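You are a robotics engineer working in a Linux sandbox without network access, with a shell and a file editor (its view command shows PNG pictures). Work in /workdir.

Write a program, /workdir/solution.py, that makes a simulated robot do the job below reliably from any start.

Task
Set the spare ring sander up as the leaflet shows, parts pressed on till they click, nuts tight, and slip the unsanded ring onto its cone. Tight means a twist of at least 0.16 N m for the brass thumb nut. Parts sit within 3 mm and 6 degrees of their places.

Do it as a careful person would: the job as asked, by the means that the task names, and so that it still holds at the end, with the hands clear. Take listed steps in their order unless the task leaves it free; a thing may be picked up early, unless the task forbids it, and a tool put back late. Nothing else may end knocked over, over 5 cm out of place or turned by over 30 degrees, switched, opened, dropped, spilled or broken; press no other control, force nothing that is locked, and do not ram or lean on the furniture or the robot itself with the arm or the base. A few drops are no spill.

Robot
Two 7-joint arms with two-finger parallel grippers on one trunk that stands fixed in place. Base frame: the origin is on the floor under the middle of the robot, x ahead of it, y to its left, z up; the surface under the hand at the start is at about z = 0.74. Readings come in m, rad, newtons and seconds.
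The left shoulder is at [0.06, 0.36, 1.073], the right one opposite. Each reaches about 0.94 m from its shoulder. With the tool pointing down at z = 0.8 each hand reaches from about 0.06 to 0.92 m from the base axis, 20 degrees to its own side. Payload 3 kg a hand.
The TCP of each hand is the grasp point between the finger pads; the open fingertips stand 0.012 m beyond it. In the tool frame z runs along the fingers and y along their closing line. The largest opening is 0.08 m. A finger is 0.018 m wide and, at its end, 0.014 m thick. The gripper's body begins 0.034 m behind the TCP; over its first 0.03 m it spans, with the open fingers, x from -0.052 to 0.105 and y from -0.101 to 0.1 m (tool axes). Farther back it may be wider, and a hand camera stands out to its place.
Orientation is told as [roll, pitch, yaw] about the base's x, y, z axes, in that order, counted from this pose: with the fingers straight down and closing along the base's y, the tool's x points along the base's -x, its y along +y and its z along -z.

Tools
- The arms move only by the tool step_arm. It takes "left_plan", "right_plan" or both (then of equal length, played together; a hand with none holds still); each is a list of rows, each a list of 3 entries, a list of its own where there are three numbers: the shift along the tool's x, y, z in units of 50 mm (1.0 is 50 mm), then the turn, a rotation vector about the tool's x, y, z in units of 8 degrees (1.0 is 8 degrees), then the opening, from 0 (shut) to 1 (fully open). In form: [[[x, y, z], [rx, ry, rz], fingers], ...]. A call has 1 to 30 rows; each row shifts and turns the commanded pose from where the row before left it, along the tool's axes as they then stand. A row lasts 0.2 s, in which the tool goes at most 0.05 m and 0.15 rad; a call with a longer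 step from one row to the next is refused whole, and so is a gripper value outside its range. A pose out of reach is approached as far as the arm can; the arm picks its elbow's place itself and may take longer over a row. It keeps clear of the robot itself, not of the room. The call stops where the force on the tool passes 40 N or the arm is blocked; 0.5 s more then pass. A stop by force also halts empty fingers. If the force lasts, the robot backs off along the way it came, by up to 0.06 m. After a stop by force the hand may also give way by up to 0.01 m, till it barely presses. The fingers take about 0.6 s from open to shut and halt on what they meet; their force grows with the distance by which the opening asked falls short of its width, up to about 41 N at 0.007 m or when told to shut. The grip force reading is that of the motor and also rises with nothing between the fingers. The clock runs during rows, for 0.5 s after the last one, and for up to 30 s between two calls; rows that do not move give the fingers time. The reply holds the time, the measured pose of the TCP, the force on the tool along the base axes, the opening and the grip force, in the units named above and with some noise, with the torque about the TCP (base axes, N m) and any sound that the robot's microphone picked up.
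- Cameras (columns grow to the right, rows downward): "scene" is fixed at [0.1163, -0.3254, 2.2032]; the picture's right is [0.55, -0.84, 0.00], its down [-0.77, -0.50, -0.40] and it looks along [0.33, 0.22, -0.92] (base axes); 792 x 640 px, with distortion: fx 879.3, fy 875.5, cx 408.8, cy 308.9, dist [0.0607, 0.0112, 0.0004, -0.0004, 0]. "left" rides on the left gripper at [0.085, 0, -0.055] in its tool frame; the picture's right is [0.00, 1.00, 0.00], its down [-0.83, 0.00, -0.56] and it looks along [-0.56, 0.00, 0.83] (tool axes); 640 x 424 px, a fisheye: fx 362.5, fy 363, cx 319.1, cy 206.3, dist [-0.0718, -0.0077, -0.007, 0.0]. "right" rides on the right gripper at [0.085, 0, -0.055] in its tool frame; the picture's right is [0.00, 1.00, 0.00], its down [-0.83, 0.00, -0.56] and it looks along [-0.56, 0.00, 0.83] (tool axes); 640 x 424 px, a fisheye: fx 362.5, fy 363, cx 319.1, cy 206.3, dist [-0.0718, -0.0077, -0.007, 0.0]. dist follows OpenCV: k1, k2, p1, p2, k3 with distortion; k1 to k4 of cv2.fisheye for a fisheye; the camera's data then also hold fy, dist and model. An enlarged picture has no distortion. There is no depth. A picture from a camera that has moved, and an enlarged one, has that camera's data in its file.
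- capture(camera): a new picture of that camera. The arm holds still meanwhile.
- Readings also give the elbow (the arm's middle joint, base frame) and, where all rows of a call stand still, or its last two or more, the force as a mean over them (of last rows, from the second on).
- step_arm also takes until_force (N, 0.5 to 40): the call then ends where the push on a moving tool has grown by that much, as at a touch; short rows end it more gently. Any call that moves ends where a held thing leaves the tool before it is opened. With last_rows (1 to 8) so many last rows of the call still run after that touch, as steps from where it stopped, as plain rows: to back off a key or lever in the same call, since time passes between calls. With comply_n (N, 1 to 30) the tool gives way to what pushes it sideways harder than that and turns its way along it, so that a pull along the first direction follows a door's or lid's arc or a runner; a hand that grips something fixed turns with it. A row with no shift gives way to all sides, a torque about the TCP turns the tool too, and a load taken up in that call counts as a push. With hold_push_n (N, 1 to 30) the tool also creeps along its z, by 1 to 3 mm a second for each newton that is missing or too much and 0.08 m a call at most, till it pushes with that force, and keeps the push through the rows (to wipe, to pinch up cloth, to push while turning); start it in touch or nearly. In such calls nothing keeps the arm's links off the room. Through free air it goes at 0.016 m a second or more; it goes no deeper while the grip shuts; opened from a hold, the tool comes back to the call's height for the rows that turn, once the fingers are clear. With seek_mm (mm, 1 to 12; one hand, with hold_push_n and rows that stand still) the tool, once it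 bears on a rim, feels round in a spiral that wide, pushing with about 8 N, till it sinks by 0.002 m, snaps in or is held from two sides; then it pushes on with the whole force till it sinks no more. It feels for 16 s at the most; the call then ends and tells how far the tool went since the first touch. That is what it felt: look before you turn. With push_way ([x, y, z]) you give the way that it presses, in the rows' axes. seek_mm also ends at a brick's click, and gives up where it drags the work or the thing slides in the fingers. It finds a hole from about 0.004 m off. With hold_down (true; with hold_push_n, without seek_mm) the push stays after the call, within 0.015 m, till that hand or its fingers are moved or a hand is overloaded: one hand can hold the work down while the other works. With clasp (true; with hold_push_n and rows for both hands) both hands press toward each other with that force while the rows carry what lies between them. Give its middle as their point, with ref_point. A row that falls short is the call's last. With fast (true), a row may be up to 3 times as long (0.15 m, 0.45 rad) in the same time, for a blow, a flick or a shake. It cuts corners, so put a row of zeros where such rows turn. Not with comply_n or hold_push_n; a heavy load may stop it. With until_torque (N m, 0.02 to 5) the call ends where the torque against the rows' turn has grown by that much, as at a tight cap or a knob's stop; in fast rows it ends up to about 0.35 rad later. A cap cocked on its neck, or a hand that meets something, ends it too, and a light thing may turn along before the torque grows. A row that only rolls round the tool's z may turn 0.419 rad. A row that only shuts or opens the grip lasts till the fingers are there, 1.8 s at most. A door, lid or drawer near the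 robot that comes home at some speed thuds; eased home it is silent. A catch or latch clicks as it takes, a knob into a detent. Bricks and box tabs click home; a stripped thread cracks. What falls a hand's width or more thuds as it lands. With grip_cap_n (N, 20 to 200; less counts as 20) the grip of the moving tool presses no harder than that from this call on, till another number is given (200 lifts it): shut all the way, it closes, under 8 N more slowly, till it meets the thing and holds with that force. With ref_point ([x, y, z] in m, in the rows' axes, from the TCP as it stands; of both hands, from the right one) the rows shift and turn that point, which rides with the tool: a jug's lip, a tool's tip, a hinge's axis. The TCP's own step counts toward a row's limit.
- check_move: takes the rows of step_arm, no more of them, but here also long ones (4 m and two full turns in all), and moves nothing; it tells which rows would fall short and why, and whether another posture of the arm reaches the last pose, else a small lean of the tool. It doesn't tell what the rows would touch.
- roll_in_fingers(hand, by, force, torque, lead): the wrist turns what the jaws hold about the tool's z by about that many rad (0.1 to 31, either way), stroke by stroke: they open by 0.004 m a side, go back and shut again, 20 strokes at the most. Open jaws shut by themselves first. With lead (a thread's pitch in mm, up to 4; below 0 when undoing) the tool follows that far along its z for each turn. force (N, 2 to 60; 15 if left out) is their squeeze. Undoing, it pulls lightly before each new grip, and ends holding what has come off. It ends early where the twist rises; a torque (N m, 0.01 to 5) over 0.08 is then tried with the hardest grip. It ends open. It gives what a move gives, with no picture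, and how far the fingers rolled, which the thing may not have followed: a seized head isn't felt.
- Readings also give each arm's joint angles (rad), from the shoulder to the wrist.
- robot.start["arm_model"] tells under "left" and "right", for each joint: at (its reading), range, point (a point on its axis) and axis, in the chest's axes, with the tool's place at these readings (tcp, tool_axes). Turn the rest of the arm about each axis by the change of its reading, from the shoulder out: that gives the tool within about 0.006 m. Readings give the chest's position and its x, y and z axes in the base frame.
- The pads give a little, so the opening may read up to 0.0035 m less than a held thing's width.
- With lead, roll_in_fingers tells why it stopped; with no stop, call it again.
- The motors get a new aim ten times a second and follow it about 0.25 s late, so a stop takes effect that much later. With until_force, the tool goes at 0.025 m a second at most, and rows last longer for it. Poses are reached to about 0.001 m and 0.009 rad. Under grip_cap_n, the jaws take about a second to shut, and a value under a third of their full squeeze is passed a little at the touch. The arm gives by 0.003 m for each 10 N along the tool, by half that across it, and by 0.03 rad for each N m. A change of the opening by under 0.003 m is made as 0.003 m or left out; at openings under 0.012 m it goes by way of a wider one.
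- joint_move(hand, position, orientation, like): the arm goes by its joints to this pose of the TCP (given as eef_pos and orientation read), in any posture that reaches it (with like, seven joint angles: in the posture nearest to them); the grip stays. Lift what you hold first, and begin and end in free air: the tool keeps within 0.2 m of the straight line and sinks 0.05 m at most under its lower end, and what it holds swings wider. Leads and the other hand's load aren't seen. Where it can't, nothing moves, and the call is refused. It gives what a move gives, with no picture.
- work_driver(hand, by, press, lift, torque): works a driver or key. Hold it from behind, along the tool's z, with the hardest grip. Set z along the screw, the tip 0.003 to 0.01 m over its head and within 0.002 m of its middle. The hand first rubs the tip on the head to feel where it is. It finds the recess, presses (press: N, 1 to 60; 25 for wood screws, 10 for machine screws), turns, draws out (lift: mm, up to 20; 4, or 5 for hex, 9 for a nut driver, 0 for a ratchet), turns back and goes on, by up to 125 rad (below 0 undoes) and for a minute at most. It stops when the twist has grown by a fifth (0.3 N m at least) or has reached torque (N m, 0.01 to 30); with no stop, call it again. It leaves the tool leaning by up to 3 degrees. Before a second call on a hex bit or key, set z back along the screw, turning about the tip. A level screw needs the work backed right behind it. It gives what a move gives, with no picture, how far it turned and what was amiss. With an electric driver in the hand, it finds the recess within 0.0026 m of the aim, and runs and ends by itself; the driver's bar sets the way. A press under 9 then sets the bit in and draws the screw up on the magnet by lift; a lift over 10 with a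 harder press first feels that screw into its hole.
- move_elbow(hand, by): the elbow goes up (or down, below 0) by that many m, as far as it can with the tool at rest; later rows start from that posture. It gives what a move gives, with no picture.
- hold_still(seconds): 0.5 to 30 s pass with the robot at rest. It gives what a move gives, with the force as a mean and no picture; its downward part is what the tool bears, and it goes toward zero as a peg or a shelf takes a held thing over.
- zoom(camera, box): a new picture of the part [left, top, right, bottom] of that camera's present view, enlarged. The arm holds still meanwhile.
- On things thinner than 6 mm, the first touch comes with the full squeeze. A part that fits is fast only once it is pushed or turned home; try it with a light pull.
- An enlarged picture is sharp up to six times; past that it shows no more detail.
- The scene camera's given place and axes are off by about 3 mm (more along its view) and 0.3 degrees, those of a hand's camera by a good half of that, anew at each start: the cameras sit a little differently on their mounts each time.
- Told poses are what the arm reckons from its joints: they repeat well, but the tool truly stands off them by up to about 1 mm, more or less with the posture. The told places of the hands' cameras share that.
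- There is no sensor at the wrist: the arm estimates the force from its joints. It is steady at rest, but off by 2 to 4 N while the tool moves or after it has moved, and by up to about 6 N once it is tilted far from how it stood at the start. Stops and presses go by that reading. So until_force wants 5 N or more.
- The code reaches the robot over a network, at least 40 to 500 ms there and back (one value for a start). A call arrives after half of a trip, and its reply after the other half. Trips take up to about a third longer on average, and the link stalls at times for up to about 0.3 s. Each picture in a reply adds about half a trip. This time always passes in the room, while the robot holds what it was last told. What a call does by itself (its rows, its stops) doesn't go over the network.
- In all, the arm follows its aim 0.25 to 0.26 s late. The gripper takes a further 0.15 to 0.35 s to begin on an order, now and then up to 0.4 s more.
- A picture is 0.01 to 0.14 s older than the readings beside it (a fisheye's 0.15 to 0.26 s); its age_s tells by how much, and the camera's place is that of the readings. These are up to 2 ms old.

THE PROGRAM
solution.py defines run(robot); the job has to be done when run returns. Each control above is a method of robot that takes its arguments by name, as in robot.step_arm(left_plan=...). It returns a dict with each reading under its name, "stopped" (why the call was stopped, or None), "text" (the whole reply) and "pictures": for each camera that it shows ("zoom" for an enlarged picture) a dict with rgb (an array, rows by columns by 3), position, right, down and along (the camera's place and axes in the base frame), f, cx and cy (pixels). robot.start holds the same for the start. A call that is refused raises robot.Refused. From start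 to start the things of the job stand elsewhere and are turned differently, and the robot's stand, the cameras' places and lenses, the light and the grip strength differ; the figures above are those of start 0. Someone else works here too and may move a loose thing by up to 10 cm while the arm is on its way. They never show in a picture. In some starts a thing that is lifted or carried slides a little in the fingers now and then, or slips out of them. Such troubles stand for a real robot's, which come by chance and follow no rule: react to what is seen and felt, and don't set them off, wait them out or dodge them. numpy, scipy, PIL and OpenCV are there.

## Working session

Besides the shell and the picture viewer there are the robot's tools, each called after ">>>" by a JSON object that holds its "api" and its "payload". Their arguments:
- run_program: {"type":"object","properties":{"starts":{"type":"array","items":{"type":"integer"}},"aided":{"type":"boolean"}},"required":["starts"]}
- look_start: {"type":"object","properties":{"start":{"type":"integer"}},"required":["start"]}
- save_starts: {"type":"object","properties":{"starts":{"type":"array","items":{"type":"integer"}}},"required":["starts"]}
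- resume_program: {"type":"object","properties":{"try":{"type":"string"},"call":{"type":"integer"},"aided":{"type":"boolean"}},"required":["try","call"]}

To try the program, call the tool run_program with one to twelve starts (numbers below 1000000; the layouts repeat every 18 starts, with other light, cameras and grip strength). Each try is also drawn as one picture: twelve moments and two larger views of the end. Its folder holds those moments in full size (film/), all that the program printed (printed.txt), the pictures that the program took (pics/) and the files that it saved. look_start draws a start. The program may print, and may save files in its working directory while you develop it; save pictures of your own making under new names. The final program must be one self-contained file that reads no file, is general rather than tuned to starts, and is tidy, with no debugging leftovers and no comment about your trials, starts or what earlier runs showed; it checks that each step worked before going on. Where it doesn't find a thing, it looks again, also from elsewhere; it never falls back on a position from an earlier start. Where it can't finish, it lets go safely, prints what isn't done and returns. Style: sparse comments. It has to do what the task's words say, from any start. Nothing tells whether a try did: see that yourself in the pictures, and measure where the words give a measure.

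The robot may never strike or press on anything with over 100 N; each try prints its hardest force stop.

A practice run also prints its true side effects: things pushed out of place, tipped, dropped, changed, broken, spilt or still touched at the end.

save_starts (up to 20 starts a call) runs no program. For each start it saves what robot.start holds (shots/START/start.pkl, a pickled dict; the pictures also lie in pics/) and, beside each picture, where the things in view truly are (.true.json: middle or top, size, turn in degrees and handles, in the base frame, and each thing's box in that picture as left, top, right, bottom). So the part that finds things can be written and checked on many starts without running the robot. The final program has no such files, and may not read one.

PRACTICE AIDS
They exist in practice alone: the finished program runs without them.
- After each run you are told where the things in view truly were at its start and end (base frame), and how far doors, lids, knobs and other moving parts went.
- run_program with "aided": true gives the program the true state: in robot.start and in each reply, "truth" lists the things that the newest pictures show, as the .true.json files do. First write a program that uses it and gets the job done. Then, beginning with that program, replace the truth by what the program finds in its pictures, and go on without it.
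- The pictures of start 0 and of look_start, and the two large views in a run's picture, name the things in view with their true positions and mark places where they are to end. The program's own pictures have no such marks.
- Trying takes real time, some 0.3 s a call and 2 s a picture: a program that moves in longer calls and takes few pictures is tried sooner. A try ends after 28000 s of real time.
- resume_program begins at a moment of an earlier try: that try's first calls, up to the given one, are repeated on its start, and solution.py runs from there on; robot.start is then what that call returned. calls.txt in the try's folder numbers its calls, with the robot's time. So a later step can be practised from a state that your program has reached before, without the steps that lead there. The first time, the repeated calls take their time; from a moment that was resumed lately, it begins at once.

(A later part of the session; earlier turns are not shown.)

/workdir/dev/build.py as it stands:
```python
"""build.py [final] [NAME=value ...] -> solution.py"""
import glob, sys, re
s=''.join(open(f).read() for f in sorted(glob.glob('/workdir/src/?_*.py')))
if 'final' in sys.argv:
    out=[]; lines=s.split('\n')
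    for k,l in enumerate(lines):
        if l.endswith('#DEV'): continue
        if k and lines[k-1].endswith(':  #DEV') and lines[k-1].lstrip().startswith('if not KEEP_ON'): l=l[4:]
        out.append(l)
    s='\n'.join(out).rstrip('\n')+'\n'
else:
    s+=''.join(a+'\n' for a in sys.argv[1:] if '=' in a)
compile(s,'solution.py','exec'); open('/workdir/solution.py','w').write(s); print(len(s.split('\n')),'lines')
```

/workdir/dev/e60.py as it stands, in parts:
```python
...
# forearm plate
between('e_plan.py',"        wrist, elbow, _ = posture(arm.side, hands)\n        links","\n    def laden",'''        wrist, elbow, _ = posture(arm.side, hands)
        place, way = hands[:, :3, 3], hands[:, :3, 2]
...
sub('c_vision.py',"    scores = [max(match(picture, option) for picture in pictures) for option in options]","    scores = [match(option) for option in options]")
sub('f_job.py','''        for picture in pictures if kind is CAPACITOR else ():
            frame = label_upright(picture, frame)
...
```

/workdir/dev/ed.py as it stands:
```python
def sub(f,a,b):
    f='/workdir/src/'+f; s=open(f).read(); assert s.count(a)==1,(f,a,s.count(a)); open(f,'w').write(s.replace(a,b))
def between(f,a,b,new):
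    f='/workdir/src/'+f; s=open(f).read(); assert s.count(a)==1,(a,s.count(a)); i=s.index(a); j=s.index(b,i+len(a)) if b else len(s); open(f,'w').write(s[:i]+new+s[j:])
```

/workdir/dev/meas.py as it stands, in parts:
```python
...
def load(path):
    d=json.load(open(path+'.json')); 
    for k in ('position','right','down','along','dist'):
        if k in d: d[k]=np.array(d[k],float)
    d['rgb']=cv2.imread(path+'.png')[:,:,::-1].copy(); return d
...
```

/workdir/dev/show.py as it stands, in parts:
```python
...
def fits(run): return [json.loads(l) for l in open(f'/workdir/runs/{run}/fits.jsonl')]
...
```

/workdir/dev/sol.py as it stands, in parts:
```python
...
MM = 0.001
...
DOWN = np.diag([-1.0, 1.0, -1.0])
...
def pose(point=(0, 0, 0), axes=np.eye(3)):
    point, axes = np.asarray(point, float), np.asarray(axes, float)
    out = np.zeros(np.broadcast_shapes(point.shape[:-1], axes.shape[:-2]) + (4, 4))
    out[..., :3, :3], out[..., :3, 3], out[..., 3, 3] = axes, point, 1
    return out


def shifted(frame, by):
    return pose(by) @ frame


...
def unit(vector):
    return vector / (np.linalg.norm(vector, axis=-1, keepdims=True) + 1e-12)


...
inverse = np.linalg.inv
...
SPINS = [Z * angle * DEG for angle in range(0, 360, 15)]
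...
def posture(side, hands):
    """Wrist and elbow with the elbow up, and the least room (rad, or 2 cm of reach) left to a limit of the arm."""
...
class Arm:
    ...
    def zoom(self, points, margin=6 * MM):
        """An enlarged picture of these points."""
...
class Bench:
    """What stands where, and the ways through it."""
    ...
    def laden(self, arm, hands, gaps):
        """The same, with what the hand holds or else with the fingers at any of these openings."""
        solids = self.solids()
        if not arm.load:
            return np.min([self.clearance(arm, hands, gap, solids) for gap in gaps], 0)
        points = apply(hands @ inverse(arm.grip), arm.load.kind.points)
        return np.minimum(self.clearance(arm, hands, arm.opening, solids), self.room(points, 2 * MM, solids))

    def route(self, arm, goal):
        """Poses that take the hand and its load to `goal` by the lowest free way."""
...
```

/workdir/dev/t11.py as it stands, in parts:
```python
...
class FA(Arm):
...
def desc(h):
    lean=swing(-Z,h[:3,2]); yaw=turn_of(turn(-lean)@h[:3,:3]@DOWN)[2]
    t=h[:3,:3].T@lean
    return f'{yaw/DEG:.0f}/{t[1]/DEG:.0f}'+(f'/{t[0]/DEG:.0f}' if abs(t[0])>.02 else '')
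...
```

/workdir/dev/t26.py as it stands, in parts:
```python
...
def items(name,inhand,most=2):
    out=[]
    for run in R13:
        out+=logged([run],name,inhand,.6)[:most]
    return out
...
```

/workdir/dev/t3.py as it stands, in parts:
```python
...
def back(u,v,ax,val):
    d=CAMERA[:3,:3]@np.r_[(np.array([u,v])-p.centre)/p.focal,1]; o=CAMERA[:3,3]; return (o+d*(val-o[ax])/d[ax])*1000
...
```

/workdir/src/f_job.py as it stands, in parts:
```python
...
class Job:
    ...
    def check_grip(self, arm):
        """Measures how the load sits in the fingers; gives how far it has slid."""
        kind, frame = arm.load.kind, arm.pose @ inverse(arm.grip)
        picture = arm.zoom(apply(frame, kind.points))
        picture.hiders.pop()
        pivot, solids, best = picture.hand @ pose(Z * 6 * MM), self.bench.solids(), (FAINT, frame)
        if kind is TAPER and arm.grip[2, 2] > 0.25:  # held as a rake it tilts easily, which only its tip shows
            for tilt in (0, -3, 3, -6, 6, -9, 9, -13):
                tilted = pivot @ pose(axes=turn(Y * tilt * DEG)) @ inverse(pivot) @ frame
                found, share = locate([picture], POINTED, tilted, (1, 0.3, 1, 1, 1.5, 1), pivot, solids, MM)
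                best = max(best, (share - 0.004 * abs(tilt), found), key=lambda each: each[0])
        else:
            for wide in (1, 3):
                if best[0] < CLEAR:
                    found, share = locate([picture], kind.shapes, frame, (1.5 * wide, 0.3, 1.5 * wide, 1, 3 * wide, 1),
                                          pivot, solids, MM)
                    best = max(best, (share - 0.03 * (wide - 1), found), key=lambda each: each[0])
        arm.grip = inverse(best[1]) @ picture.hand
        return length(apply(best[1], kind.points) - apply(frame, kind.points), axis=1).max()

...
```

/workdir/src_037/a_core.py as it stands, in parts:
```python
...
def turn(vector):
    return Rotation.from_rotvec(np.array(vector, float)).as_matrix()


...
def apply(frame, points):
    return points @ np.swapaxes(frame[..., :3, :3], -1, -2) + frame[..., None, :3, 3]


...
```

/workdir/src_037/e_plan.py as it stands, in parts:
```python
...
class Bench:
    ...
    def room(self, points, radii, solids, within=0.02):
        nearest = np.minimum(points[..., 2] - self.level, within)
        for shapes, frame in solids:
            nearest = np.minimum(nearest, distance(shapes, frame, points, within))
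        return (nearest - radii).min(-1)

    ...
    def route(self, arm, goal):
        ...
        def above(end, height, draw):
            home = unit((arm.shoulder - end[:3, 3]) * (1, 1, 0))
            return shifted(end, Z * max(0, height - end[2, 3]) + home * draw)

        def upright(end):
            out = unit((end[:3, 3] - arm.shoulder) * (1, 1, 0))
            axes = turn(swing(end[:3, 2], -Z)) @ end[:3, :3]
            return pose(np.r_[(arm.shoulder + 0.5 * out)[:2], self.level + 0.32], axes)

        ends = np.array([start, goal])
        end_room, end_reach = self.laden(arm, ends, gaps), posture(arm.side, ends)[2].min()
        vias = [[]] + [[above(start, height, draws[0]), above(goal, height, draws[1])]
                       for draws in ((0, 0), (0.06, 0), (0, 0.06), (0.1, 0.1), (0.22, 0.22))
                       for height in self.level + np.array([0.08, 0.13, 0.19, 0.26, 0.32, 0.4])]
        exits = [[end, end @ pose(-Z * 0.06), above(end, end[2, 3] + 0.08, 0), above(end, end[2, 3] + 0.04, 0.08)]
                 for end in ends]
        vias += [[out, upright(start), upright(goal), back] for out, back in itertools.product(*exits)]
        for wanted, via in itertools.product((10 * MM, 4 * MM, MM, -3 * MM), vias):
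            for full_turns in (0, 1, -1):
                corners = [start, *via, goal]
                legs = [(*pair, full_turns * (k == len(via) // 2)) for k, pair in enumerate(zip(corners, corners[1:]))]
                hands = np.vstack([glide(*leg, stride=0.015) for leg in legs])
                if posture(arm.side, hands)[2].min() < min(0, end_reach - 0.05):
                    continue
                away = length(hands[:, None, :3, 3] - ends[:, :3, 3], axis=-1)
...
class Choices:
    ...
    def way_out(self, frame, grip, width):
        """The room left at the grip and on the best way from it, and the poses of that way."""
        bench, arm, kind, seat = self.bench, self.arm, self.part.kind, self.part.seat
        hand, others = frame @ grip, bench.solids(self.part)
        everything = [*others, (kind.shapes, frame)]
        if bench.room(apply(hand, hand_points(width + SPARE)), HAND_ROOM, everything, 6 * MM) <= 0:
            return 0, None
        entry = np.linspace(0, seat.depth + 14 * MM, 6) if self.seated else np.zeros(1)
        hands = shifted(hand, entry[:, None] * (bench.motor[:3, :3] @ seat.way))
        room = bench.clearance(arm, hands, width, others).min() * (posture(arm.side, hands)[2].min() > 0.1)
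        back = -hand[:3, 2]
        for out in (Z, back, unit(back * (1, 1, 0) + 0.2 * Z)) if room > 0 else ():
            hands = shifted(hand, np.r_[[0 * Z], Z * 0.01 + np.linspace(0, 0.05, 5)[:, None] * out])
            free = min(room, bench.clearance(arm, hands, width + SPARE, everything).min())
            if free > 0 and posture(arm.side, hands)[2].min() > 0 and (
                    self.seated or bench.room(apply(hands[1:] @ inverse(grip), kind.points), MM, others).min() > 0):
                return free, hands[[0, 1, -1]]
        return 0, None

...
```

```bash
cd /workdir/dev; export OMP_NUM_THREADS=1 OPENBLAS_NUM_THREADS=1; cat t69.py | head -30; echo ----; cat t59.py
```

```text
from ids import *
from multiprocessing import Pool
def tone(ps,kind,frame,solids):
    points=apply(frame,kind.points[::len(kind.points)//40+1]); vals=[]
    for p in ps:
        px=p.pixels(points); ok=p.holds(px)&in_view(points,p.frame[:3,3],solids+p.hiders,0)
        vals.append(p.colours(px[None],p.likeness(kind.colour))[0][ok].mean() if ok.any() else np.nan)
    return vals
def one(run):
    out=[]
    try:
        F=fits(run)
        for d in looks(run):
            if d['share']<.5: continue
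            ps,kind,place,solids=setup(d)
            fs=[f for f in F if f['pics']==d['pics']]
            f=min(fs,key=lambda f:length(np.array(f['frame'])[:3,3]-d['at']))
            out.append((kind.name,d['share'],*tone(ps,kind,np.array(f['frame']),solids),run,d['t'],*np.round(d['at']*1000)))
    except Exception as e: print(run,repr(e)[:80])
    return out
if __name__=='__main__':
    with Pool(2) as p: R=sum(p.map(one,RUNS,1),[])
    import pickle; pickle.dump(R,open('/tmp/t69.pkl','wb'))
    for name in sorted({r[0] for r in R}):
        rs=sorted([r for r in R if r[0]==name],key=lambda r:np.nanmean(r[2:4]))
        print(name,len(rs),'pct',np.round(np.percentile([np.nanmean(r[2:4]) for r in rs],(5,25,50,95)),2))
        for r in rs[:9]: print('   ',r[1],np.round(r[2:4],2),*r[4:])
----
from t11 import *
import t11
from multiprocessing import Pool
def case(k):
    rng=np.random.default_rng(k); n=k%18; b=world(n); i=[0,0,1,2,3,0,2][k%7]
    for j,p in enumerate(b.parts[:i]): p.frame=b.motor@p.seat.frame; p.placed=True
    p=b.parts[i]; home=p.frame[:3,3] if p.frame is not None else b.motor[:3,3]+(0,.3,0); p.frame=None
    for _ in range(500):
        pl=home+(b.motor[:3,3]-home)*rng.random()+rng.normal(size=3)*.04; pl[2]=b.level
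        r=rng.integers(len(p.kind.rests)); f=p.kind.standing(turn(Z*rng.uniform(0,6.28))@p.kind.rests[r],pl)
        if b.room(apply(f,p.kind.points)+Z*.003,0,b.solids())>.001: break
    p.frame=f; return b,p,f'{k}:L{n} {p.kind.name.split()[-1][:5]} r{r} {np.round((f-b.motor)[:2,3]*1000)}'
def one(k):
    b,p,s=case(k); arms=[FA(1),FA(-1)]; t0=time.time(); ok=0
    try:
        for _ in range(8):
            m=plan(b,arms,p)
            if not m: s+=' rake'+str(t11.rake(b,arms,p,0).count('@')); continue
            a=m.arm; arms.sort(key=lambda x:x is not a); s+=' c'
            a.gap=a.opening=m.width+SPARE; b.route(a,m.source[-1]); a.pose=m.source[-1]; a.load=p; a.grip=m.grip; a.opening=m.width; p.frame=None
            b.route(a,shifted(m.target[0],p.seat.way*(p.seat.depth+.014)+p.seat.aside) if m.seated else m.target[-1])
            a.load=None; a.pose=m.target[-1]; p.frame=m.frame if m.seated else p.kind.lying(m.frame,b.level)
            if m.seated: ok=1; break
        else: s+=' ENDLESS'
    except Trouble as e: s+=f' TROUBLE {e}'
    s=f'{ok} {s} [{time.time()-t0:.0f}s]'; open('/tmp/t59.txt','a').write(s+'\n'); return s
if __name__=='__main__':
    open('/tmp/t59.txt','w')
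    with Pool(2) as p: p.map(one,[int(a) for a in sys.argv[1:]] or range(140),1)
```

```bash
cd /workdir/dev; export OMP_NUM_THREADS=1 OPENBLAS_NUM_THREADS=1; cat t11.py | head -60; cat > u1.py <<'E'
from t11 import *
import pickle
S=pickle.load(open('/workdir/runs/038_start104/state459.pkl','rb'))
b=Bench(); b.motor=S['motor']; b.leaflets=S['leaflets']
for p,f in zip(b.parts,S['frames']): p.frame=f
d=S['arms'][0]; a=FA(d['side']); a.pose=d['pose']; a.gap=d['gap']; a.opening=d['opening']; a.load=b.parts[d['load']]; a.grip=d['grip']; a.width=d['width']
print(np.round(a.pose[:3,3]/MM), b.laden(a,a.pose[None],[0])/MM)
for name,v in dict(up=Z,back=-a.pose[:3,2],y=Y,x=X,mx=-X,flat=unit(-a.pose[:3,2]*(1,1,0))).items():
    print(name,np.round(b.laden(a,shifted(a.pose,np.arange(9)[:,None]*.01*v),[0])/MM,1))
E
python u1.py
```

```text
from tool import *
import sol
NAMES={'black capacitor':CAPACITOR,'capacitor cover':COVER,'brass thumb nut':NUT,'blue dust pan':PAN}
class FA(Arm):
    def __init__(s,side): s.side=side; s.name='LR'[side<0]; s.aim=pose((.33,.56*side,1.12),DOWN); s.load=None; s.gap=s.opening=.08; s.shoulder=SHOULDER*(1,side,1)
    pose=property(lambda s:s.aim,lambda s,v:setattr(s,'aim',v))
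def alltruth(n):
    out=[]
    for cam in ('scene','left','right'):
        for t in json.load(open(f'/workdir/shots/{n}/pics/000_{cam}.true.json'))['things']:
            if not any(t['name']==o['name'] and length(np.subtract(t['centre'],o['centre']))<.005 for o in out): out.append(t)
    if n==2: out.append(dict(name='black capacitor',centre=[.879,.148,.753],yaw=YAW2))
    if n==17: out.append(dict(name='brass thumb nut',centre=[.804,.103,.748],yaw=0))
    return out
YAW2=175.4
LEAF={0:(.11,-.3),1:(.11,-.26),2:(.115,-.25),3:(.085,-.33),4:(.087,-.363),5:(.085,-.26),6:(.1,-.37),7:(.1,-.37),8:(.11,-.28),9:(.066,-.374),10:(.09,-.25),11:(.07,-.33),12:(.1,-.35),13:(.09,-.33),14:(.085,-.376),15:(.09,-.27),16:(.1,-.33),17:(.08,-.38)}
def world(n):
    b=Bench(); b.motor=Fof(n); b.leaflets=[b.motor@pose((*LEAF[n],0))]; ts=alltruth(n)
    for p in b.parts:
        if p.seat.pocket is not None: p.frame=b.motor@p.seat.pocket
        else:
            t=next((t for t in ts if NAMES.get(t['name']) is p.kind),None)
            if t is None: continue
            ts.remove(t); R=turn(Z*(t['yaw']+90)*DEG)
            if p.kind is CAPACITOR: R=turn(Z*(t['yaw']-90)*DEG)@turn(Y*np.pi/2)
            p.frame=pose(t['centre'],R)
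    return b
def desc(h):
    lean=swing(-Z,h[:3,2]); yaw=turn_of(turn(-lean)@h[:3,:3]@DOWN)[2]
    t=h[:3,:3].T@lean
    return f'{yaw/DEG:.0f}/{t[1]/DEG:.0f}'+(f'/{t[0]/DEG:.0f}' if abs(t[0])>.02 else '')
def rake(b,arms,p,noise=0):
    taper=b.parts[10]; m=rake_grip(b,arms,taper,p)
    if not m: raise Trouble('no rake')
    a=m.arm; s=f' RAKE {a.name}{desc(m.source[0])}'; home=taper.frame
    a.gap=a.opening=m.width+SPARE; b.route(a,m.source[-1]); a.pose=m.source[-1]; a.load=taper; a.grip=m.grip; a.width=a.opening=m.width; taper.frame=None
    for k in range(6):
        g,st=rake_stroke(b,a,a.grip,p)
        if not g: s+=' stuck'; break
        st=(*st[1:],st[0]); b.route(a,st[0]); a.pose=shifted(st[2],(st[0]-st[1])[:3,3])
        p.frame=pose(p.frame[:3,3]+st[3]+noise*RANDOM.normal(size=3)*(.006,.006,0),turn(Z*noise*RANDOM.normal()*.3)@p.frame[:3,:3])
        s+=f' {desc(st[1])}s{np.arccos(-(st[1]@inverse(a.grip))[2,2])/DEG:.0f}c{b.clearance(a,np.array(st[:3]),.023,b.solids(p)).min()*1000:.0f}@{np.round((p.frame-b.motor)[:2,3]*1000)}'
        pts=p.frame[:3,3]+np.vstack(circle((0,0,0),.06)); c,h=b.viewpoint(a,pts,but=p,span=.3); b.route(a,h); a.pose=h; s+=f'v{c:.1f}'
        if plan(b,arms,p): break
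    put=Choices(b,a,taper,home@TAPER.twins,held=True); m=pair_up(put,put); b.route(a,m.target[-1]); a.pose=m.target[-1]; a.load=None; taper.frame=home
    return s
if __name__=='__main__':
  for n in map(int,sys.argv[1:]):
    b=world(n); arms=[FA(1),FA(-1)]; out=[]; T0=time.time()
    for p in b.parts:
        if p.frame is None: out.append(p.kind.name+' unknown'); p.frame=b.motor@p.seat.frame; continue
        if os.environ.get('LOOSE') and p.seat.pocket is not None: p.frame=b.motor@p.seat.frame; continue
        s=p.kind.name.split()[-1]+':'; t0=time.time()
        try:
            for k in range(6):
                m=plan(b,arms,p)
                if not m: s+=rake(b,arms,p,float(os.environ.get('NOISE',0))); continue
                a=m.arm; arms.sort(key=lambda x:x is not a)
                s+=f' {a.name}{desc(m.source[0])}>{desc(m.target[0])}'+('' if m.seated else f'@{(m.frame-b.motor)[:2,3]*100}'.replace(' ',''))+f'({m.cost:.1f})'
                a.gap=a.opening=m.width+SPARE; b.route(a,m.source[-1]); a.pose=m.source[-1]; a.load=p; a.grip=m.grip; a.opening=m.width; p.frame=None
[754. 218. 808.] [-7.19]
up [-7.2 -5.  -7.2 -0.7  7.6 15.9 16.  16.  16. ]
back [-7.2 -6.2 -5.3 -7.1 -6.6 -5.1 -0.9  3.4 12.3]
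y [-7.2 -7.2 -7.2 -7.2 -7.2 -7.2 -1.8  6.8 16. ]
x [-7.2 -5.3 -6.2  1.9 11.  16.  16.  16.  16. ]
mx [-7.2 -7.3 -7.3 -6.2 -7.8 -4.4  4.5 14.  16. ]
flat [-7.2 -7.5 -6.9 -5.8 -4.8 -6.1 -5.2  4.2 13.8]
```

```bash
cd /workdir/dev; export OMP_NUM_THREADS=1 OPENBLAS_NUM_THREADS=1; cat > u1.py <<'E'
from t11 import *
import pickle
S=pickle.load(open('/workdir/runs/038_start104/state459.pkl','rb'))
F=[json.loads(l) for l in open(f'/workdir/runs/038_start104/fits.jsonl')]
f=next(f for f in F if f['pics']==[172]); h=np.array(f['hiders'][0][0])
b=Bench(); b.motor=S['motor']; b.leaflets=S['leaflets']
for p,fr in zip(b.parts,S['frames']): p.frame=fr
d=S['arms'][0]; a=FA(d['side']); a.pose=d['aim']; a.gap=d['gap']; a.opening=d['opening']; a.load=b.parts[d['load']]; a.grip=inverse(np.array(f['frame']))@h; a.width=d['width']
print(np.round(a.pose[:3,3]/MM), b.laden(a,a.pose[None],[0])/MM, np.round(S['goal'][:3,3]/MM), desc(S['goal']))
for name,v in dict(up=Z,back=-a.pose[:3,2],y=Y,x=X,mx=-X,flat=unit(-a.pose[:3,2]*(1,1,0))).items():
    print(name,np.round(b.laden(a,shifted(a.pose,np.arange(9)[:,None]*.01*v),[0])/MM,1))
for g in (S['goal'],pose((.33,.56,1.12),DOWN)):
  t=time.time()
  try: r=b.route(a,g); print(len(r), np.round([x[:3,3]/MM for x in r[:4]]))
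  except Trouble as e: print(e)
  print(time.time()-t, b.laden(a,g[None],[0])/MM, posture(1,g)[2])
E
python u1.py
```

```text
[754. 217. 808.] [-0.48] [681. 261. 889.] -95/-22/-3
up [-0.5 -7.2 -6.8 -7.4 -5.7 -6.   4.  14.  16. ]
back [-0.5 -4.9 -6.7 -6.1 -6.  -5.8 -5.5 -1.7  5.8]
y [-0.5  0.6  1.4  2.1  3.3  4.6  9.9 16.  16. ]
x [-0.5  5.9 14.2 16.  16.  16.  16.  16.  16. ]
mx [-0.5 -1.7 -1.2 -0.8 -1.4 -0.3  5.3 13.5 16. ]
flat [-0.5 -0.3 -0.1 -0.4 -0.2  1.   5.4 12.8 16. ]
there is no free way for the hand
6.479243516921997 [16.] 1.4303229793509047
there is no free way for the hand
6.954106569290161 [16.] 1.741726758073209
```

```bash
cd /workdir; grep -v " fit \| identify \| off " runs/038_start113/log.txt | cut -c1-170 | awk '/thumb nut/{f=1} f' | sed -n 3,110p | grep -v "== find\|^[0-9]* push" | head -100
```

```text
142 label [0 0 0.22 0.51]
142 == carry capacitor left -154/0 > -0/-0 False 0.00
160 approach left -0.30 side [-0.37 -0.32 -0.00] of 10 F [0.50 -1.20 0.50] False
164 gripped 32.0 for 32.0
180 approach left 0.39 side [0.09 -0.05 0.00] of 10 F [1.30 -1.00 0.80] False
182 approach left 0.09 side [-0.11 0.15 -0.00] of 6 F [0.50 -1.50 0.70] False
186 == carry capacitor left -90/50 > 180/-30 False 2.67
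196 approach left -0.35 side [0.43 -0.65 0.01] of 10 F [0.30 -1.00 4.80] False
200 gripped 40.0 for 40.0
210 approach left 0.43 side [0.39 0.30 0.00] of 10 F [0.10 -1.00 2.20] False
213 approach left 0.34 side [0.58 0.10 -0.00] of 6 F [3.30 -0.50 2.00] False
216 == carry capacitor left 90/5 > -90/5 True 0.02
238 approach left 0.35 side [0.29 0.16 -0.00] of 10 F [-0.10 -0.90 2.40] False
241 gripped 25.9 for 26.0
258 approach left 3.06 side [0.43 -0.84 0.00] of 8 F [2.70 -2.80 6.00] False
263 STOPPED stopped in row 3 (left hand): it sank and bears again, or is held from two sides; the commanded pose is now the measured one
263 felt 3.63 [1.03 -0.93 3.66]
265 approach left 5.13 side [0.00 0.00 0.00] of 10 F [-5.50 2.90 11.2] False
265 in 3.59 clicks 0
274 HEARD [heard: snap]
279 proud -2.18 fast True
279 == carry capacitor cover left -120/-0 > -90/-0 True 0.00
288 approach left -0.03 side [0.23 -0.44 0.00] of 10 F [0.80 -1.40 0.40] False
292 gripped 47.0 for 46.8
303 approach left -0.36 side [0.52 -0.08 -0.00] of 8 F [1.10 -1.50 1.20] False
308 approach left 0.25 side [0.13 -0.18 0.00] of 10 F [1.80 -0.50 1.40] False
308 in -0.84 clicks 0
312 proud -0.56 fast False
312 == carry thumb nut left 57/-0 > -150/-0 True 0.00
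335 approach left -0.44 side [-0.73 0.45 -0.02] of 10 F [2.00 -0.60 3.30] False
338 gripped 23.0 for 24.0
345 HEARD [heard: thud]
345 STOPPED stopped in row 21 (left hand): the held thing left the tool; the commanded pose is now the measured one
345 TROUBLE thumb nut it slipped out of the fingers
354 == carry thumb nut left 96/50 > -150/50 True 2.86
392 approach left -0.03 side [0.71 0.12 -0.02] of 10 F [1.30 -0.70 -0.40] False
395 gripped 22.7 for 24.0
402 HEARD [heard: thud, thud]
402 STOPPED stopped in row 24 (left hand): the held thing left the tool; the commanded pose is now the measured one
402 TROUBLE thumb nut it slipped out of the fingers
414 == carry thumb nut left 5/-5 > 150/-5 False 1.45
440 approach left 0.11 side [0.38 -0.45 -0.00] of 10 F [0.80 1.10 1.40] False
444 gripped 22.4 for 24.0
458 approach left -0.90 side [0.03 0.48 -0.00] of 10 F [1.30 -0.70 1.10] False
461 approach left 0.60 side [0.23 -0.22 0.00] of 6 F [1.70 -0.40 4.30] False
464 == carry thumb nut left -120/-25 > -120/50 False 4.15
480 approach left 0.31 side [0.07 -0.23 -0.00] of 10 F [1.10 -0.90 0.40] False
483 gripped 22.4 for 24.0
492 approach left 0.05 side [0.24 0.14 -0.00] of 10 F [-1.20 1.90 3.00] False
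495 approach left 0.35 side [0.24 -0.36 -0.00] of 6 F [-1.60 2.00 5.20] False
498 == carry thumb nut left 60/45 > -75/-45 True 1.89
518 approach left -0.01 side [-0.08 -0.00 -0.00] of 10 F [1.90 -0.30 -1.40] False
521 gripped 22.4 for 24.0
536 approach left 0.20 side [0.35 -0.31 -0.00] of 8 F [-0.10 -0.90 -1.10] False
538 approach left 1.23 side [0.45 -0.50 0.00] of 10 F [-0.30 -0.30 1.50] False
538 in -0.91 clicks 0
542 proud -0.38 fast False
542 == tighten left 0
548 approach left 0.19 side [-0.50 0.17 0.00] of 8 F [0.70 1.00 2.70] False
612 rolled None [0.30 0.77 -2.41]
616 approach left -0.75 side [0.39 -0.51 -0.11] of 8 F [0.50 -0.80 -0.30] False
680 rolled None [0.50 -0.43 -0.81]
683 approach left 0.33 side [-0.26 -0.39 0.05] of 8 F [0.60 0.50 0.60] False
757 rolled None [0.20 -0.93 -1.41]
761 approach left -0.25 side [0.03 0.03 -0.02] of 8 F [1.00 0.20 0.50] False
774 STOPPED the twist at the wrist rose to the torque asked for
774 rolled the twist at the wrist rose to the torque asked for [0.10 0.57 0.19]
776 proud -6.54 fast True
776 == carry thumb nut left -178/0 > -150/-0 True 0.00
787 approach left -0.01 side [0.67 -0.61 -0.02] of 10 F [-0.10 0.20 1.00] False
791 gripped 23.0 for 24.0
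796 HEARD [heard: thud, thud]
796 STOPPED stopped in row 13 (left hand): the held thing left the tool; the commanded pose is now the measured one
796 TROUBLE thumb nut it slipped out of the fingers
823 == carry thumb nut left -38/-0 > -120/0 False 1.03
852 approach left -0.41 side [-0.04 0.15 0.00] of 10 F [1.70 -1.40 0.90] False
855 gripped 22.7 for 24.0
865 approach left -0.05 side [-0.05 0.15 0.00] of 10 F [1.30 -1.60 0.90] False
867 approach left 0.46 side [0.35 -0.35 -0.00] of 6 F [0.10 -1.80 3.40] True
869 approach left 0.46 side [0.00 -0.00 0.00] of 6 F [0.20 -2.00 3.40] False
872 == carry thumb nut left -60/-25 > -90/50 False 4.15
887 approach left -0.32 side [0.22 -0.41 -0.01] of 10 F [0.30 -1.70 -0.50] False
890 gripped 22.4 for 24.0
892 STOPPED stopped in row 4 (left hand): the held thing left the tool; the commanded pose is now the measured one
892 TROUBLE thumb nut it slipped out of the fingers
901 == carry thumb nut left 59/15/3 > 0/-30 True 0.57
928 approach left 0.26 side [0.05 0.67 -0.01] of 10 F [0.70 -1.80 0.30] False
932 gripped 23.0 for 24.0
944 approach left 0.16 side [0.20 0.08 -0.00] of 8 F [-0.30 -1.10 -0.30] False
945 approach left 1.10 side [0.78 -0.17 0.00] of 10 F [-1.10 0.10 0.40] True
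947 approach left 1.10 side [0.00 0.00 0.00] of 10 F [-0.80 0.30 3.20] False
947 in -0.96 clicks 0
951 proud -1.87 fast False
951 == tighten left 0
958 approach left 0.59 side [-0.16 -0.29 0.00] of 8 F [0.00 -1.70 -1.70] False
1022 rolled None [-1.26 -0.19 -1.11]
1025 approach left 0.09 side [0.20 -0.48 -0.15] of 8 F [1.60 -1.70 1.00] False
1090 rolled None [-1.26 -0.09 -2.61]
1093 approach left -0.15 side [-0.13 0.01 0.06] of 8 F [1.80 0.30 -0.80] False
1146 STOPPED the twist at the wrist rose to the torque asked for
```

```bash
cd /workdir; grep -v " fit \| identify \| off " runs/038_start113/log.txt | cut -c1-190 | awk '$1>1146' | grep -n -B7 -A6 "STOPPED.*force\|passed\|40 N" | head -70; grep -h "STOPPED" runs/038_start113/log.txt | cut -c1-200 | tail -8
```

```text
8-1193 proud 0.22 fast False
9-1193 == carry emery drum left -90/-15 > -90/-15 True 0.21
10-1201 approach left -0.02 side [0.38 0.01 -0.01] of 10 F [1.50 -1.00 1.60] False
11-1204 gripped 52.5 for 53.8
12-1214 approach left -0.43 side [0.24 -0.00 0.19] of 8 F [2.50 0.70 -2.40] False
13-1220 approach left 0.67 side [0.05 -0.00 0.42] of 10 F [3.00 2.10 -0.30] False
14-1220 in -0.45 clicks 0
15:1222 STOPPED stopped in row 1 (left hand): the force on the tool passed its limit at 40 N (the readings are from after the stop); the commanded pose is now the mea
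16-1224 proud 1.22 fast False
17-1224 == carry felt wheel left -90/5 > -90/5 True 0.43
18-1236 approach left 0.05 side [0.04 -0.40 -0.00] of 10 F [0.60 -0.50 2.40] False
19-1240 gripped 46.4 for 47.9
20-1250 approach left 0.10 side [0.39 0.00 0.25] of 8 F [0.50 1.70 -0.20] False
21-1254 approach left 1.23 side [0.13 -0.00 0.25] of 10 F [0.90 4.30 2.00] False
--
65-1448 push 7 F [0.90 -4.50 1.70] went [-0.50 0.20 -0.10] aim [-1.54 6.30 -0.72]
66-1450 push 11 F [-1.10 -10.6 1.20] went [-0.20 0.40 0.20] aim [-1.85 9.10 -0.92]
67-1452 push 15 F [-1.90 -13.0 3.00] went [-0.20 0.60 0.30] aim [-2.45 11.0 -1.52]
68-1454 push 19 F [-0.40 -17.4 0.90] went [-0.50 0.90 0.30] aim [-2.86 13.6 -1.32]
69-1456 push 23 F [0.50 -20.8 2.50] went [-0.90 1.40 0.20] aim [-2.76 15.7 -1.82]
70-1458 push 27 F [-0.70 -24.5 2.80] went [-0.70 1.70 0.20] aim [-2.76 18.3 -1.52]
71-1460 push 31 F [-1.10 -28.8 3.10] went [-0.70 2.00 0.20] aim [-2.97 21.1 -1.22]
72:1462 STOPPED stopped in row 4 (right hand): the force on the tool passed its limit at 41 N (the readings are from after the stop); the commanded pose is now the me
73-1462 push 35 F [0.40 -1.00 -0.80] went [0.50 0.20 0.60] aim [0.00 0.00 0.00]
74-1465 proud 2.22 fast False
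75-1465 == press right 90/0
76-1472 approach left 3.41 side [0.30 0.00 0.00] of 6 F [0.70 -4.90 2.10] False
77-1474 push 7 F [0.00 -5.60 1.00] went [-0.70 0.10 0.00] aim [-0.60 6.49 -0.72]
78-1476 push 11 F [0.60 -10.0 1.90] went [-0.70 0.30 0.00] aim [-1.01 8.79 -0.92]
79-1478 push 15 F [0.30 -14.6 2.40] went [-0.60 0.60 0.10] aim [-1.31 10.8 -0.82]
80-1480 push 19 F [1.20 -17.6 2.40] went [-0.90 0.70 0.30] aim [-1.31 12.7 -0.72]
81-1482 push 23 F [1.00 -21.0 1.60] went [-0.80 1.00 0.30] aim [-1.32 14.9 -0.42]
82-1484 push 27 F [1.60 -24.4 3.30] went [-0.40 1.70 0.20] aim [-1.82 16.9 -0.42]
83-1486 push 31 F [1.70 -28.5 2.20] went [-0.30 2.10 0.20] aim [-2.02 19.5 0.38]
84-1488 HEARD [heard: snap]
85:1488 STOPPED stopped in row 4 (right hand): the force on the tool passed its limit at 43 N (the readings are from after the stop); the commanded pose is now the me
86-1488 push 35 F [-2.50 1.00 2.10] went [0.10 1.00 3.60] aim [0.00 0.00 0.00]
87-1491 proud 2.61 fast True
88-1491 == carry sandpaper cone right 90/5 > 90/5 True 0.52
89-1499 approach left 0.32 side [0.29 0.35 -0.01] of 10 F [2.10 0.50 2.20] False
90-1502 gripped 26.2 for 27.0
91-1513 approach left -0.39 side [0.05 0.00 0.31] of 8 F [1.90 0.10 1.20] False
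402 STOPPED stopped in row 24 (left hand): the held thing left the tool; the commanded pose is now the measured one
774 STOPPED the twist at the wrist rose to the torque asked for
796 STOPPED stopped in row 13 (left hand): the held thing left the tool; the commanded pose is now the measured one
892 STOPPED stopped in row 4 (left hand): the held thing left the tool; the commanded pose is now the measured one
1146 STOPPED the twist at the wrist rose to the torque asked for
1222 STOPPED stopped in row 1 (left hand): the force on the tool passed its limit at 40 N (the readings are from after the stop); the commanded pose is now the mea
1462 STOPPED stopped in row 4 (right hand): the force on the tool passed its limit at 41 N (the readings are from after the stop); the commanded pose is now the me
1488 STOPPED stopped in row 4 (right hand): the force on the tool passed its limit at 43 N (the readings are from after the stop); the commanded pose is now the me
```

```bash
cd /workdir; awk '$1>=1200 && $1<=1226' runs/038_start113/calls.log | sed 's/ q \[[^]]*\]//; s/ elbow \[[^]]*\]//; s/left joints allow[^]]*//' | cut -c1-150;  awk '$1>=1200 && $1<=1226' runs/038_start113/log.txt | grep " fit " | cut -c1-180; grep -l "passed its limit" runs/03[2-8]*/log.txt
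```

```text
1201 328 l [561.6 306.7 776.7] -90/-15 F [1.50 -1.00 1.60] op 63.7 room 0.63 W 1280 []]
1203 329 l [561.5 306.7 776.7] -90/-15 F [1.40 -1.10 1.20] op 52.5 room 0.62 W 1281 []]
1204 330 l [561.5 306.7 776.7] -90/-15 F [1.60 -1.10 1.30] op 52.5 room 0.62 W 1282 []]
1206 331 l [561.4 306.9 836.1] -90/-15 F [1.20 -1.70 -1.60] op 52.5 room 0.87 W 1284 []]
1206 off [0.18 0.19 -0.65] 0.30
1209 332 l [736.4 208.4 829.5] -90/-15 F [-0.20 -0.70 -3.00] op 52.5 room 1.46 W 1287 []]
1209 off [0.05 0.05 0.13] 0.23
1209 333 picture
1211 334 l [735.7 198.8 829.6] -90/-15 F [0.00 1.10 -1.50] op 52.5 room 1.46 W 1290 []]
1214 335 l [736.6 189.8 829.9] -90/-15 F [2.50 0.70 -2.40] op 52.5 room 1.46 W 1293 []]
1220 336 l [736.4 132.8 830.1] -90/-15 F [3.00 2.10 -0.30] op 52.5 room 1.47 W 1300 []]
1220 337 picture
1222 338 l [736.9 132.8 830.5] -90/-15 F [1.60 0.10 -0.10] op 63.4 room 1.47 W 1304 [] stopped in row 1 (left hand): the force on the tool passed its 
1224 339 l [737.4 132.8 890.6] -90/-15 F [0.50 -1.00 -1.80] op 63.7 room 1.66 W 1305 []]
1224 off [0.48 -0.03 0.09] 0.23
1224 340 picture
1209 fit emery drum [333] share 0.91 moved [-0.58 -0.42 0.21] [-0.23 0.27 0.10 -0.00 -0.00 0.00] at [736.0 207.1 827.0] -69.4
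1220 fit emery drum [337] share 0.95 moved [0.38 -0.34 -0.21] [-0.16 -0.00 0.14 0.00 -0.00 0.00] at [736.0 131.7 827.4] -69.6
1224 fit emery drum [340] share 0.92 moved [-0.17 0.03 1.22] [-0.32 -0.10 0.00 0.00 -0.00 -0.00] at [736.4 132.9 827.1] -69.6
runs/037_start100/log.txt
runs/038_start113/log.txt
```

```bash
cd /workdir/dev; export OMP_NUM_THREADS=1 OPENBLAS_NUM_THREADS=1; cp -r ../src ../src_038; cat > e1.py <<'E'
from ed import *
sub('f_job.py','''        kind, frame = arm.load.kind, arm.pose @ inverse(arm.grip)
        picture = arm.zoom(apply(frame, kind.points))
        picture.hiders.pop()
''','''        kind = arm.load.kind
        picture = arm.zoom(apply(arm.pose @ inverse(arm.grip), kind.points))
        _, frame = picture.hiders.pop()
''')
sub('e_plan.py','''        ends = np.array([start, goal])
''','''        def sidestep(end):
            steps = shifted(end, (turn(SPINS[::3]) @ X * np.arange(1, 5)[:, None, None] * 0.02).reshape(-1, 3))
            return steps[-8:][np.minimum(self.laden(arm, steps, gaps), 8 * MM).reshape(4, 8).sum(0).argmax()]

        ends = np.array([start, goal])
''')
sub('e_plan.py','''        exits = [[end, end @ pose(-Z * 0.06), above(end, end[2, 3] + 0.08, 0), above(end, end[2, 3] + 0.04, 0.08)]
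                 for end in ends]
''','''        exits = [[end, end @ pose(-Z * 0.06), above(end, end[2, 3] + 0.08, 0), above(end, end[2, 3] + 0.04, 0.08),
                  *([sidestep(end)] if arm.load else [])] for end in ends]
''')
sub('e_plan.py','''            if free > 0 and posture(arm.side, hands)[2].min() > 0 and (
                    self.seated or bench.room(apply(hands[1:] @ inverse(grip), kind.points), MM, others).min() > 0):
''','''            if free > 0 and posture(arm.side, hands)[2].min() > 0 and (self.seated or (
                    bench.room(apply(hands[1:] @ inverse(grip), kind.points), 0, others) > np.r_[1, 1, 1, 2, 4] * MM).all()):
''')
E
python e1.py; cd ..; python dev/build.py "KEEP_ON=False" "LIMIT=8000"; cd dev; python u1.py | tail -12; cat ed.py; sed -n 1,60p ../src/a_core.py
```

```text
1924 lines
[754. 217. 808.] [-0.48] [681. 261. 889.] -95/-22/-3
up [-0.5 -7.2 -6.8 -7.4 -5.7 -6.   4.  14.  16. ]
back [-0.5 -4.9 -6.7 -6.1 -6.  -5.8 -5.5 -1.7  5.8]
y [-0.5  0.6  1.4  2.1  3.3  4.6  9.9 16.  16. ]
x [-0.5  5.9 14.2 16.  16.  16.  16.  16.  16. ]
mx [-0.5 -1.7 -1.2 -0.8 -1.4 -0.3  5.3 13.5 16. ]
flat [-0.5 -0.3 -0.1 -0.4 -0.2  1.   5.4 12.8 16. ]
there is no free way for the hand
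8.996620893478394 [16.] 1.4303229793509047
there is no free way for the hand
9.391466617584229 [16.] 1.741726758073209
def sub(f,a,b):
    f='/workdir/src/'+f; s=open(f).read(); assert s.count(a)==1,(f,a,s.count(a)); open(f,'w').write(s.replace(a,b))
def between(f,a,b,new):
    f='/workdir/src/'+f; s=open(f).read(); assert s.count(a)==1,(a,s.count(a)); i=s.index(a); j=s.index(b,i+len(a)) if b else len(s); open(f,'w').write(s[:i]+new+s[j:])
"""Sets the spare ring sander up as its leaflet shows and slips the unsanded ring onto the cone."""
import itertools
from contextlib import suppress

import cv2
import numpy as np
from scipy.spatial.transform import Rotation

MM = 0.001
DEG = np.pi / 180
X, Y, Z = np.eye(3)
DOWN = np.diag([-1.0, 1.0, -1.0])
RANDOM = np.random.default_rng(0)


# ---------------------------------------------------------------- poses

def turn(vector):
    return Rotation.from_rotvec(np.array(vector, float)).as_matrix()


def turn_of(matrix):
    return Rotation.from_matrix(np.array(matrix[..., :3, :3])).as_rotvec()


def pose(point=(0, 0, 0), axes=np.eye(3)):
    point, axes = np.asarray(point, float), np.asarray(axes, float)
    out = np.zeros(np.broadcast_shapes(point.shape[:-1], axes.shape[:-2]) + (4, 4))
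    out[..., :3, :3], out[..., :3, 3], out[..., 3, 3] = axes, point, 1
    return out


def shifted(frame, by):
    return pose(by) @ frame


def nudge(six):
    return pose(six[:3], turn(six[3:6]))


def apply(frame, points):
    return points @ np.swapaxes(frame[..., :3, :3], -1, -2) + frame[..., None, :3, 3]


def unit(vector):
    return vector / (np.linalg.norm(vector, axis=-1, keepdims=True) + 1e-12)


def across(vector, way):
    return vector - way * (vector * way).sum(-1, keepdims=True)


def swing(start, end):
    """The shortest rotation vector that takes one direction to another."""
    axis = np.cross(start, end)
    return unit(axis) * np.arctan2(np.linalg.norm(axis, axis=-1), (start * end).sum(-1))[..., None]


inverse = np.linalg.inv
length = np.linalg.norm
```

```bash
cd /workdir/dev; export OMP_NUM_THREADS=1 OPENBLAS_NUM_THREADS=1; cat > e1.py <<'E'
from ed import *
between('e_plan.py','''        def sidestep(end):
''','''        ends = np.array([start, goal])
''','''        def exits(end):
            ways = [[step, step] for step in (end, end @ pose(-Z * 0.06), above(end, end[2, 3] + 0.08, 0),
                                              above(end, end[2, 3] + 0.04, 0.08))]
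            if arm.load:  # it may have to come out from under something first
                steps = shifted(end, (turn(SPINS[::3]) @ X * np.arange(1, 5)[:, None, None] * 0.02).reshape(-1, 3))
                aside = steps[-8:][np.minimum(self.laden(arm, steps, gaps), 8 * MM).reshape(4, 8).sum(0).argmax()]
                ways.append([aside, above(aside, self.level + 0.28, 0)])
            return ways

''')
between('e_plan.py','''        exits = [[end, end @ pose(-Z * 0.06)''','''        for wanted, via in itertools.product((10''','''        vias += [[*out, upright(start), upright(goal), *back[::-1]] for out, back in itertools.product(*map(exits, ends))]
''')
E
python e1.py; cd ..; python dev/build.py "KEEP_ON=False" "LIMIT=8000"; cd dev; python u1.py | tail -12; grep -n "def route" -A48 ../src/e_plan.py | tail -22
```

```text
1927 lines
mx [-0.5 -1.7 -1.2 -0.8 -1.4 -0.3  5.3 13.5 16. ]
flat [-0.5 -0.3 -0.1 -0.4 -0.2  1.   5.4 12.8 16. ]
56 [[794. 217. 808.]
 [834. 217. 808.]
 [834. 217. 808.]
 [834. 217. 843.]]
2.2048697471618652 [16.] 1.4303229793509047
41 [[794. 217. 808.]
 [834. 217. 808.]
 [834. 217. 808.]
 [834. 217. 843.]]
2.267066717147827 [16.] 1.741726758073209
102-                       for height in self.level + np.array([0.08, 0.13, 0.19, 0.26, 0.32, 0.4])]
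103-        vias += [[*out, upright(start), upright(goal), *back[::-1]] for out, back in itertools.product(*map(exits, ends))]
104-        for wanted, via in itertools.product((10 * MM, 4 * MM, MM, -3 * MM), vias):
105-            for full_turns in (0, 1, -1):
106-                corners = [start, *via, goal]
107-                legs = [(*pair, full_turns * (k == len(via) // 2)) for k, pair in enumerate(zip(corners, corners[1:]))]
108-                hands = np.vstack([glide(*leg, stride=0.015) for leg in legs])
109-                if posture(arm.side, hands)[2].min() < min(0, end_reach - 0.05):
110-                    continue
111-                away = length(hands[:, None, :3, 3] - ends[:, :3, 3], axis=-1)
112-                needed = np.minimum(wanted, (end_room + 0.15 * away).min(1) - MM)
113-                if all((self.laden(arm, hands[k::4], gaps) >= needed[k::4]).all() for k in (2, 0, 1, 3) if k < len(hands)):
114-                    moves = [glide(*leg) for leg in legs if sum(apart(*leg[:2])) > 1e-4]
115-                    if wanted < 4 * MM or len(via) > 2: log('route', wanted / MM, len(via), full_turns)  #DEV
116-                    return [hand for move in moves for hand in (*move, move[-1])] or [goal]
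117-        raise NoWay('there is no free way for the hand')
118-
119-    def viewpoint(self, arm, points, but=None, axes=None, unlike=None, span=None, side=Z):
120-        """The cost and pose of a good view of the points from `side`, with the hand in `axes` if given; `unlike`
121-        is an eye to keep away from."""
122-        middle = points.mean(0)
123-        span = span or max(0.14, 2.5 * length(points - middle, axis=1).max())
```

```bash
cd /workdir/dev; export OMP_NUM_THREADS=1 OPENBLAS_NUM_THREADS=1; cp /tmp/t59.txt /tmp/t59_old.txt; wc -l /tmp/t59_old.txt; K=$(sed 's/^. \([0-9]*\):.*/\1/' /tmp/t59_old.txt | sort -n | tr '\n' ' '); timeout 570 python t59.py $K; wc -l /tmp/t59.txt; grep -c '^1' /tmp/t59.txt; grep -c rake /tmp/t59.txt; grep '^0' /tmp/t59.txt
```

```text
66 /tmp/t59_old.txt
66 /tmp/t59.txt
62
34
0 0:L0 capac r4 [ 71. 105.] rake1 TROUBLE no rake [10s]
0 26:L8 capac r4 [-81. 108.] rake1 TROUBLE no rake [12s]
0 28:L10 capac r2 [135.  32.] TROUBLE no rake [15s]
0 64:L10 capac r5 [86. 45.] TROUBLE no rake [13s]
```

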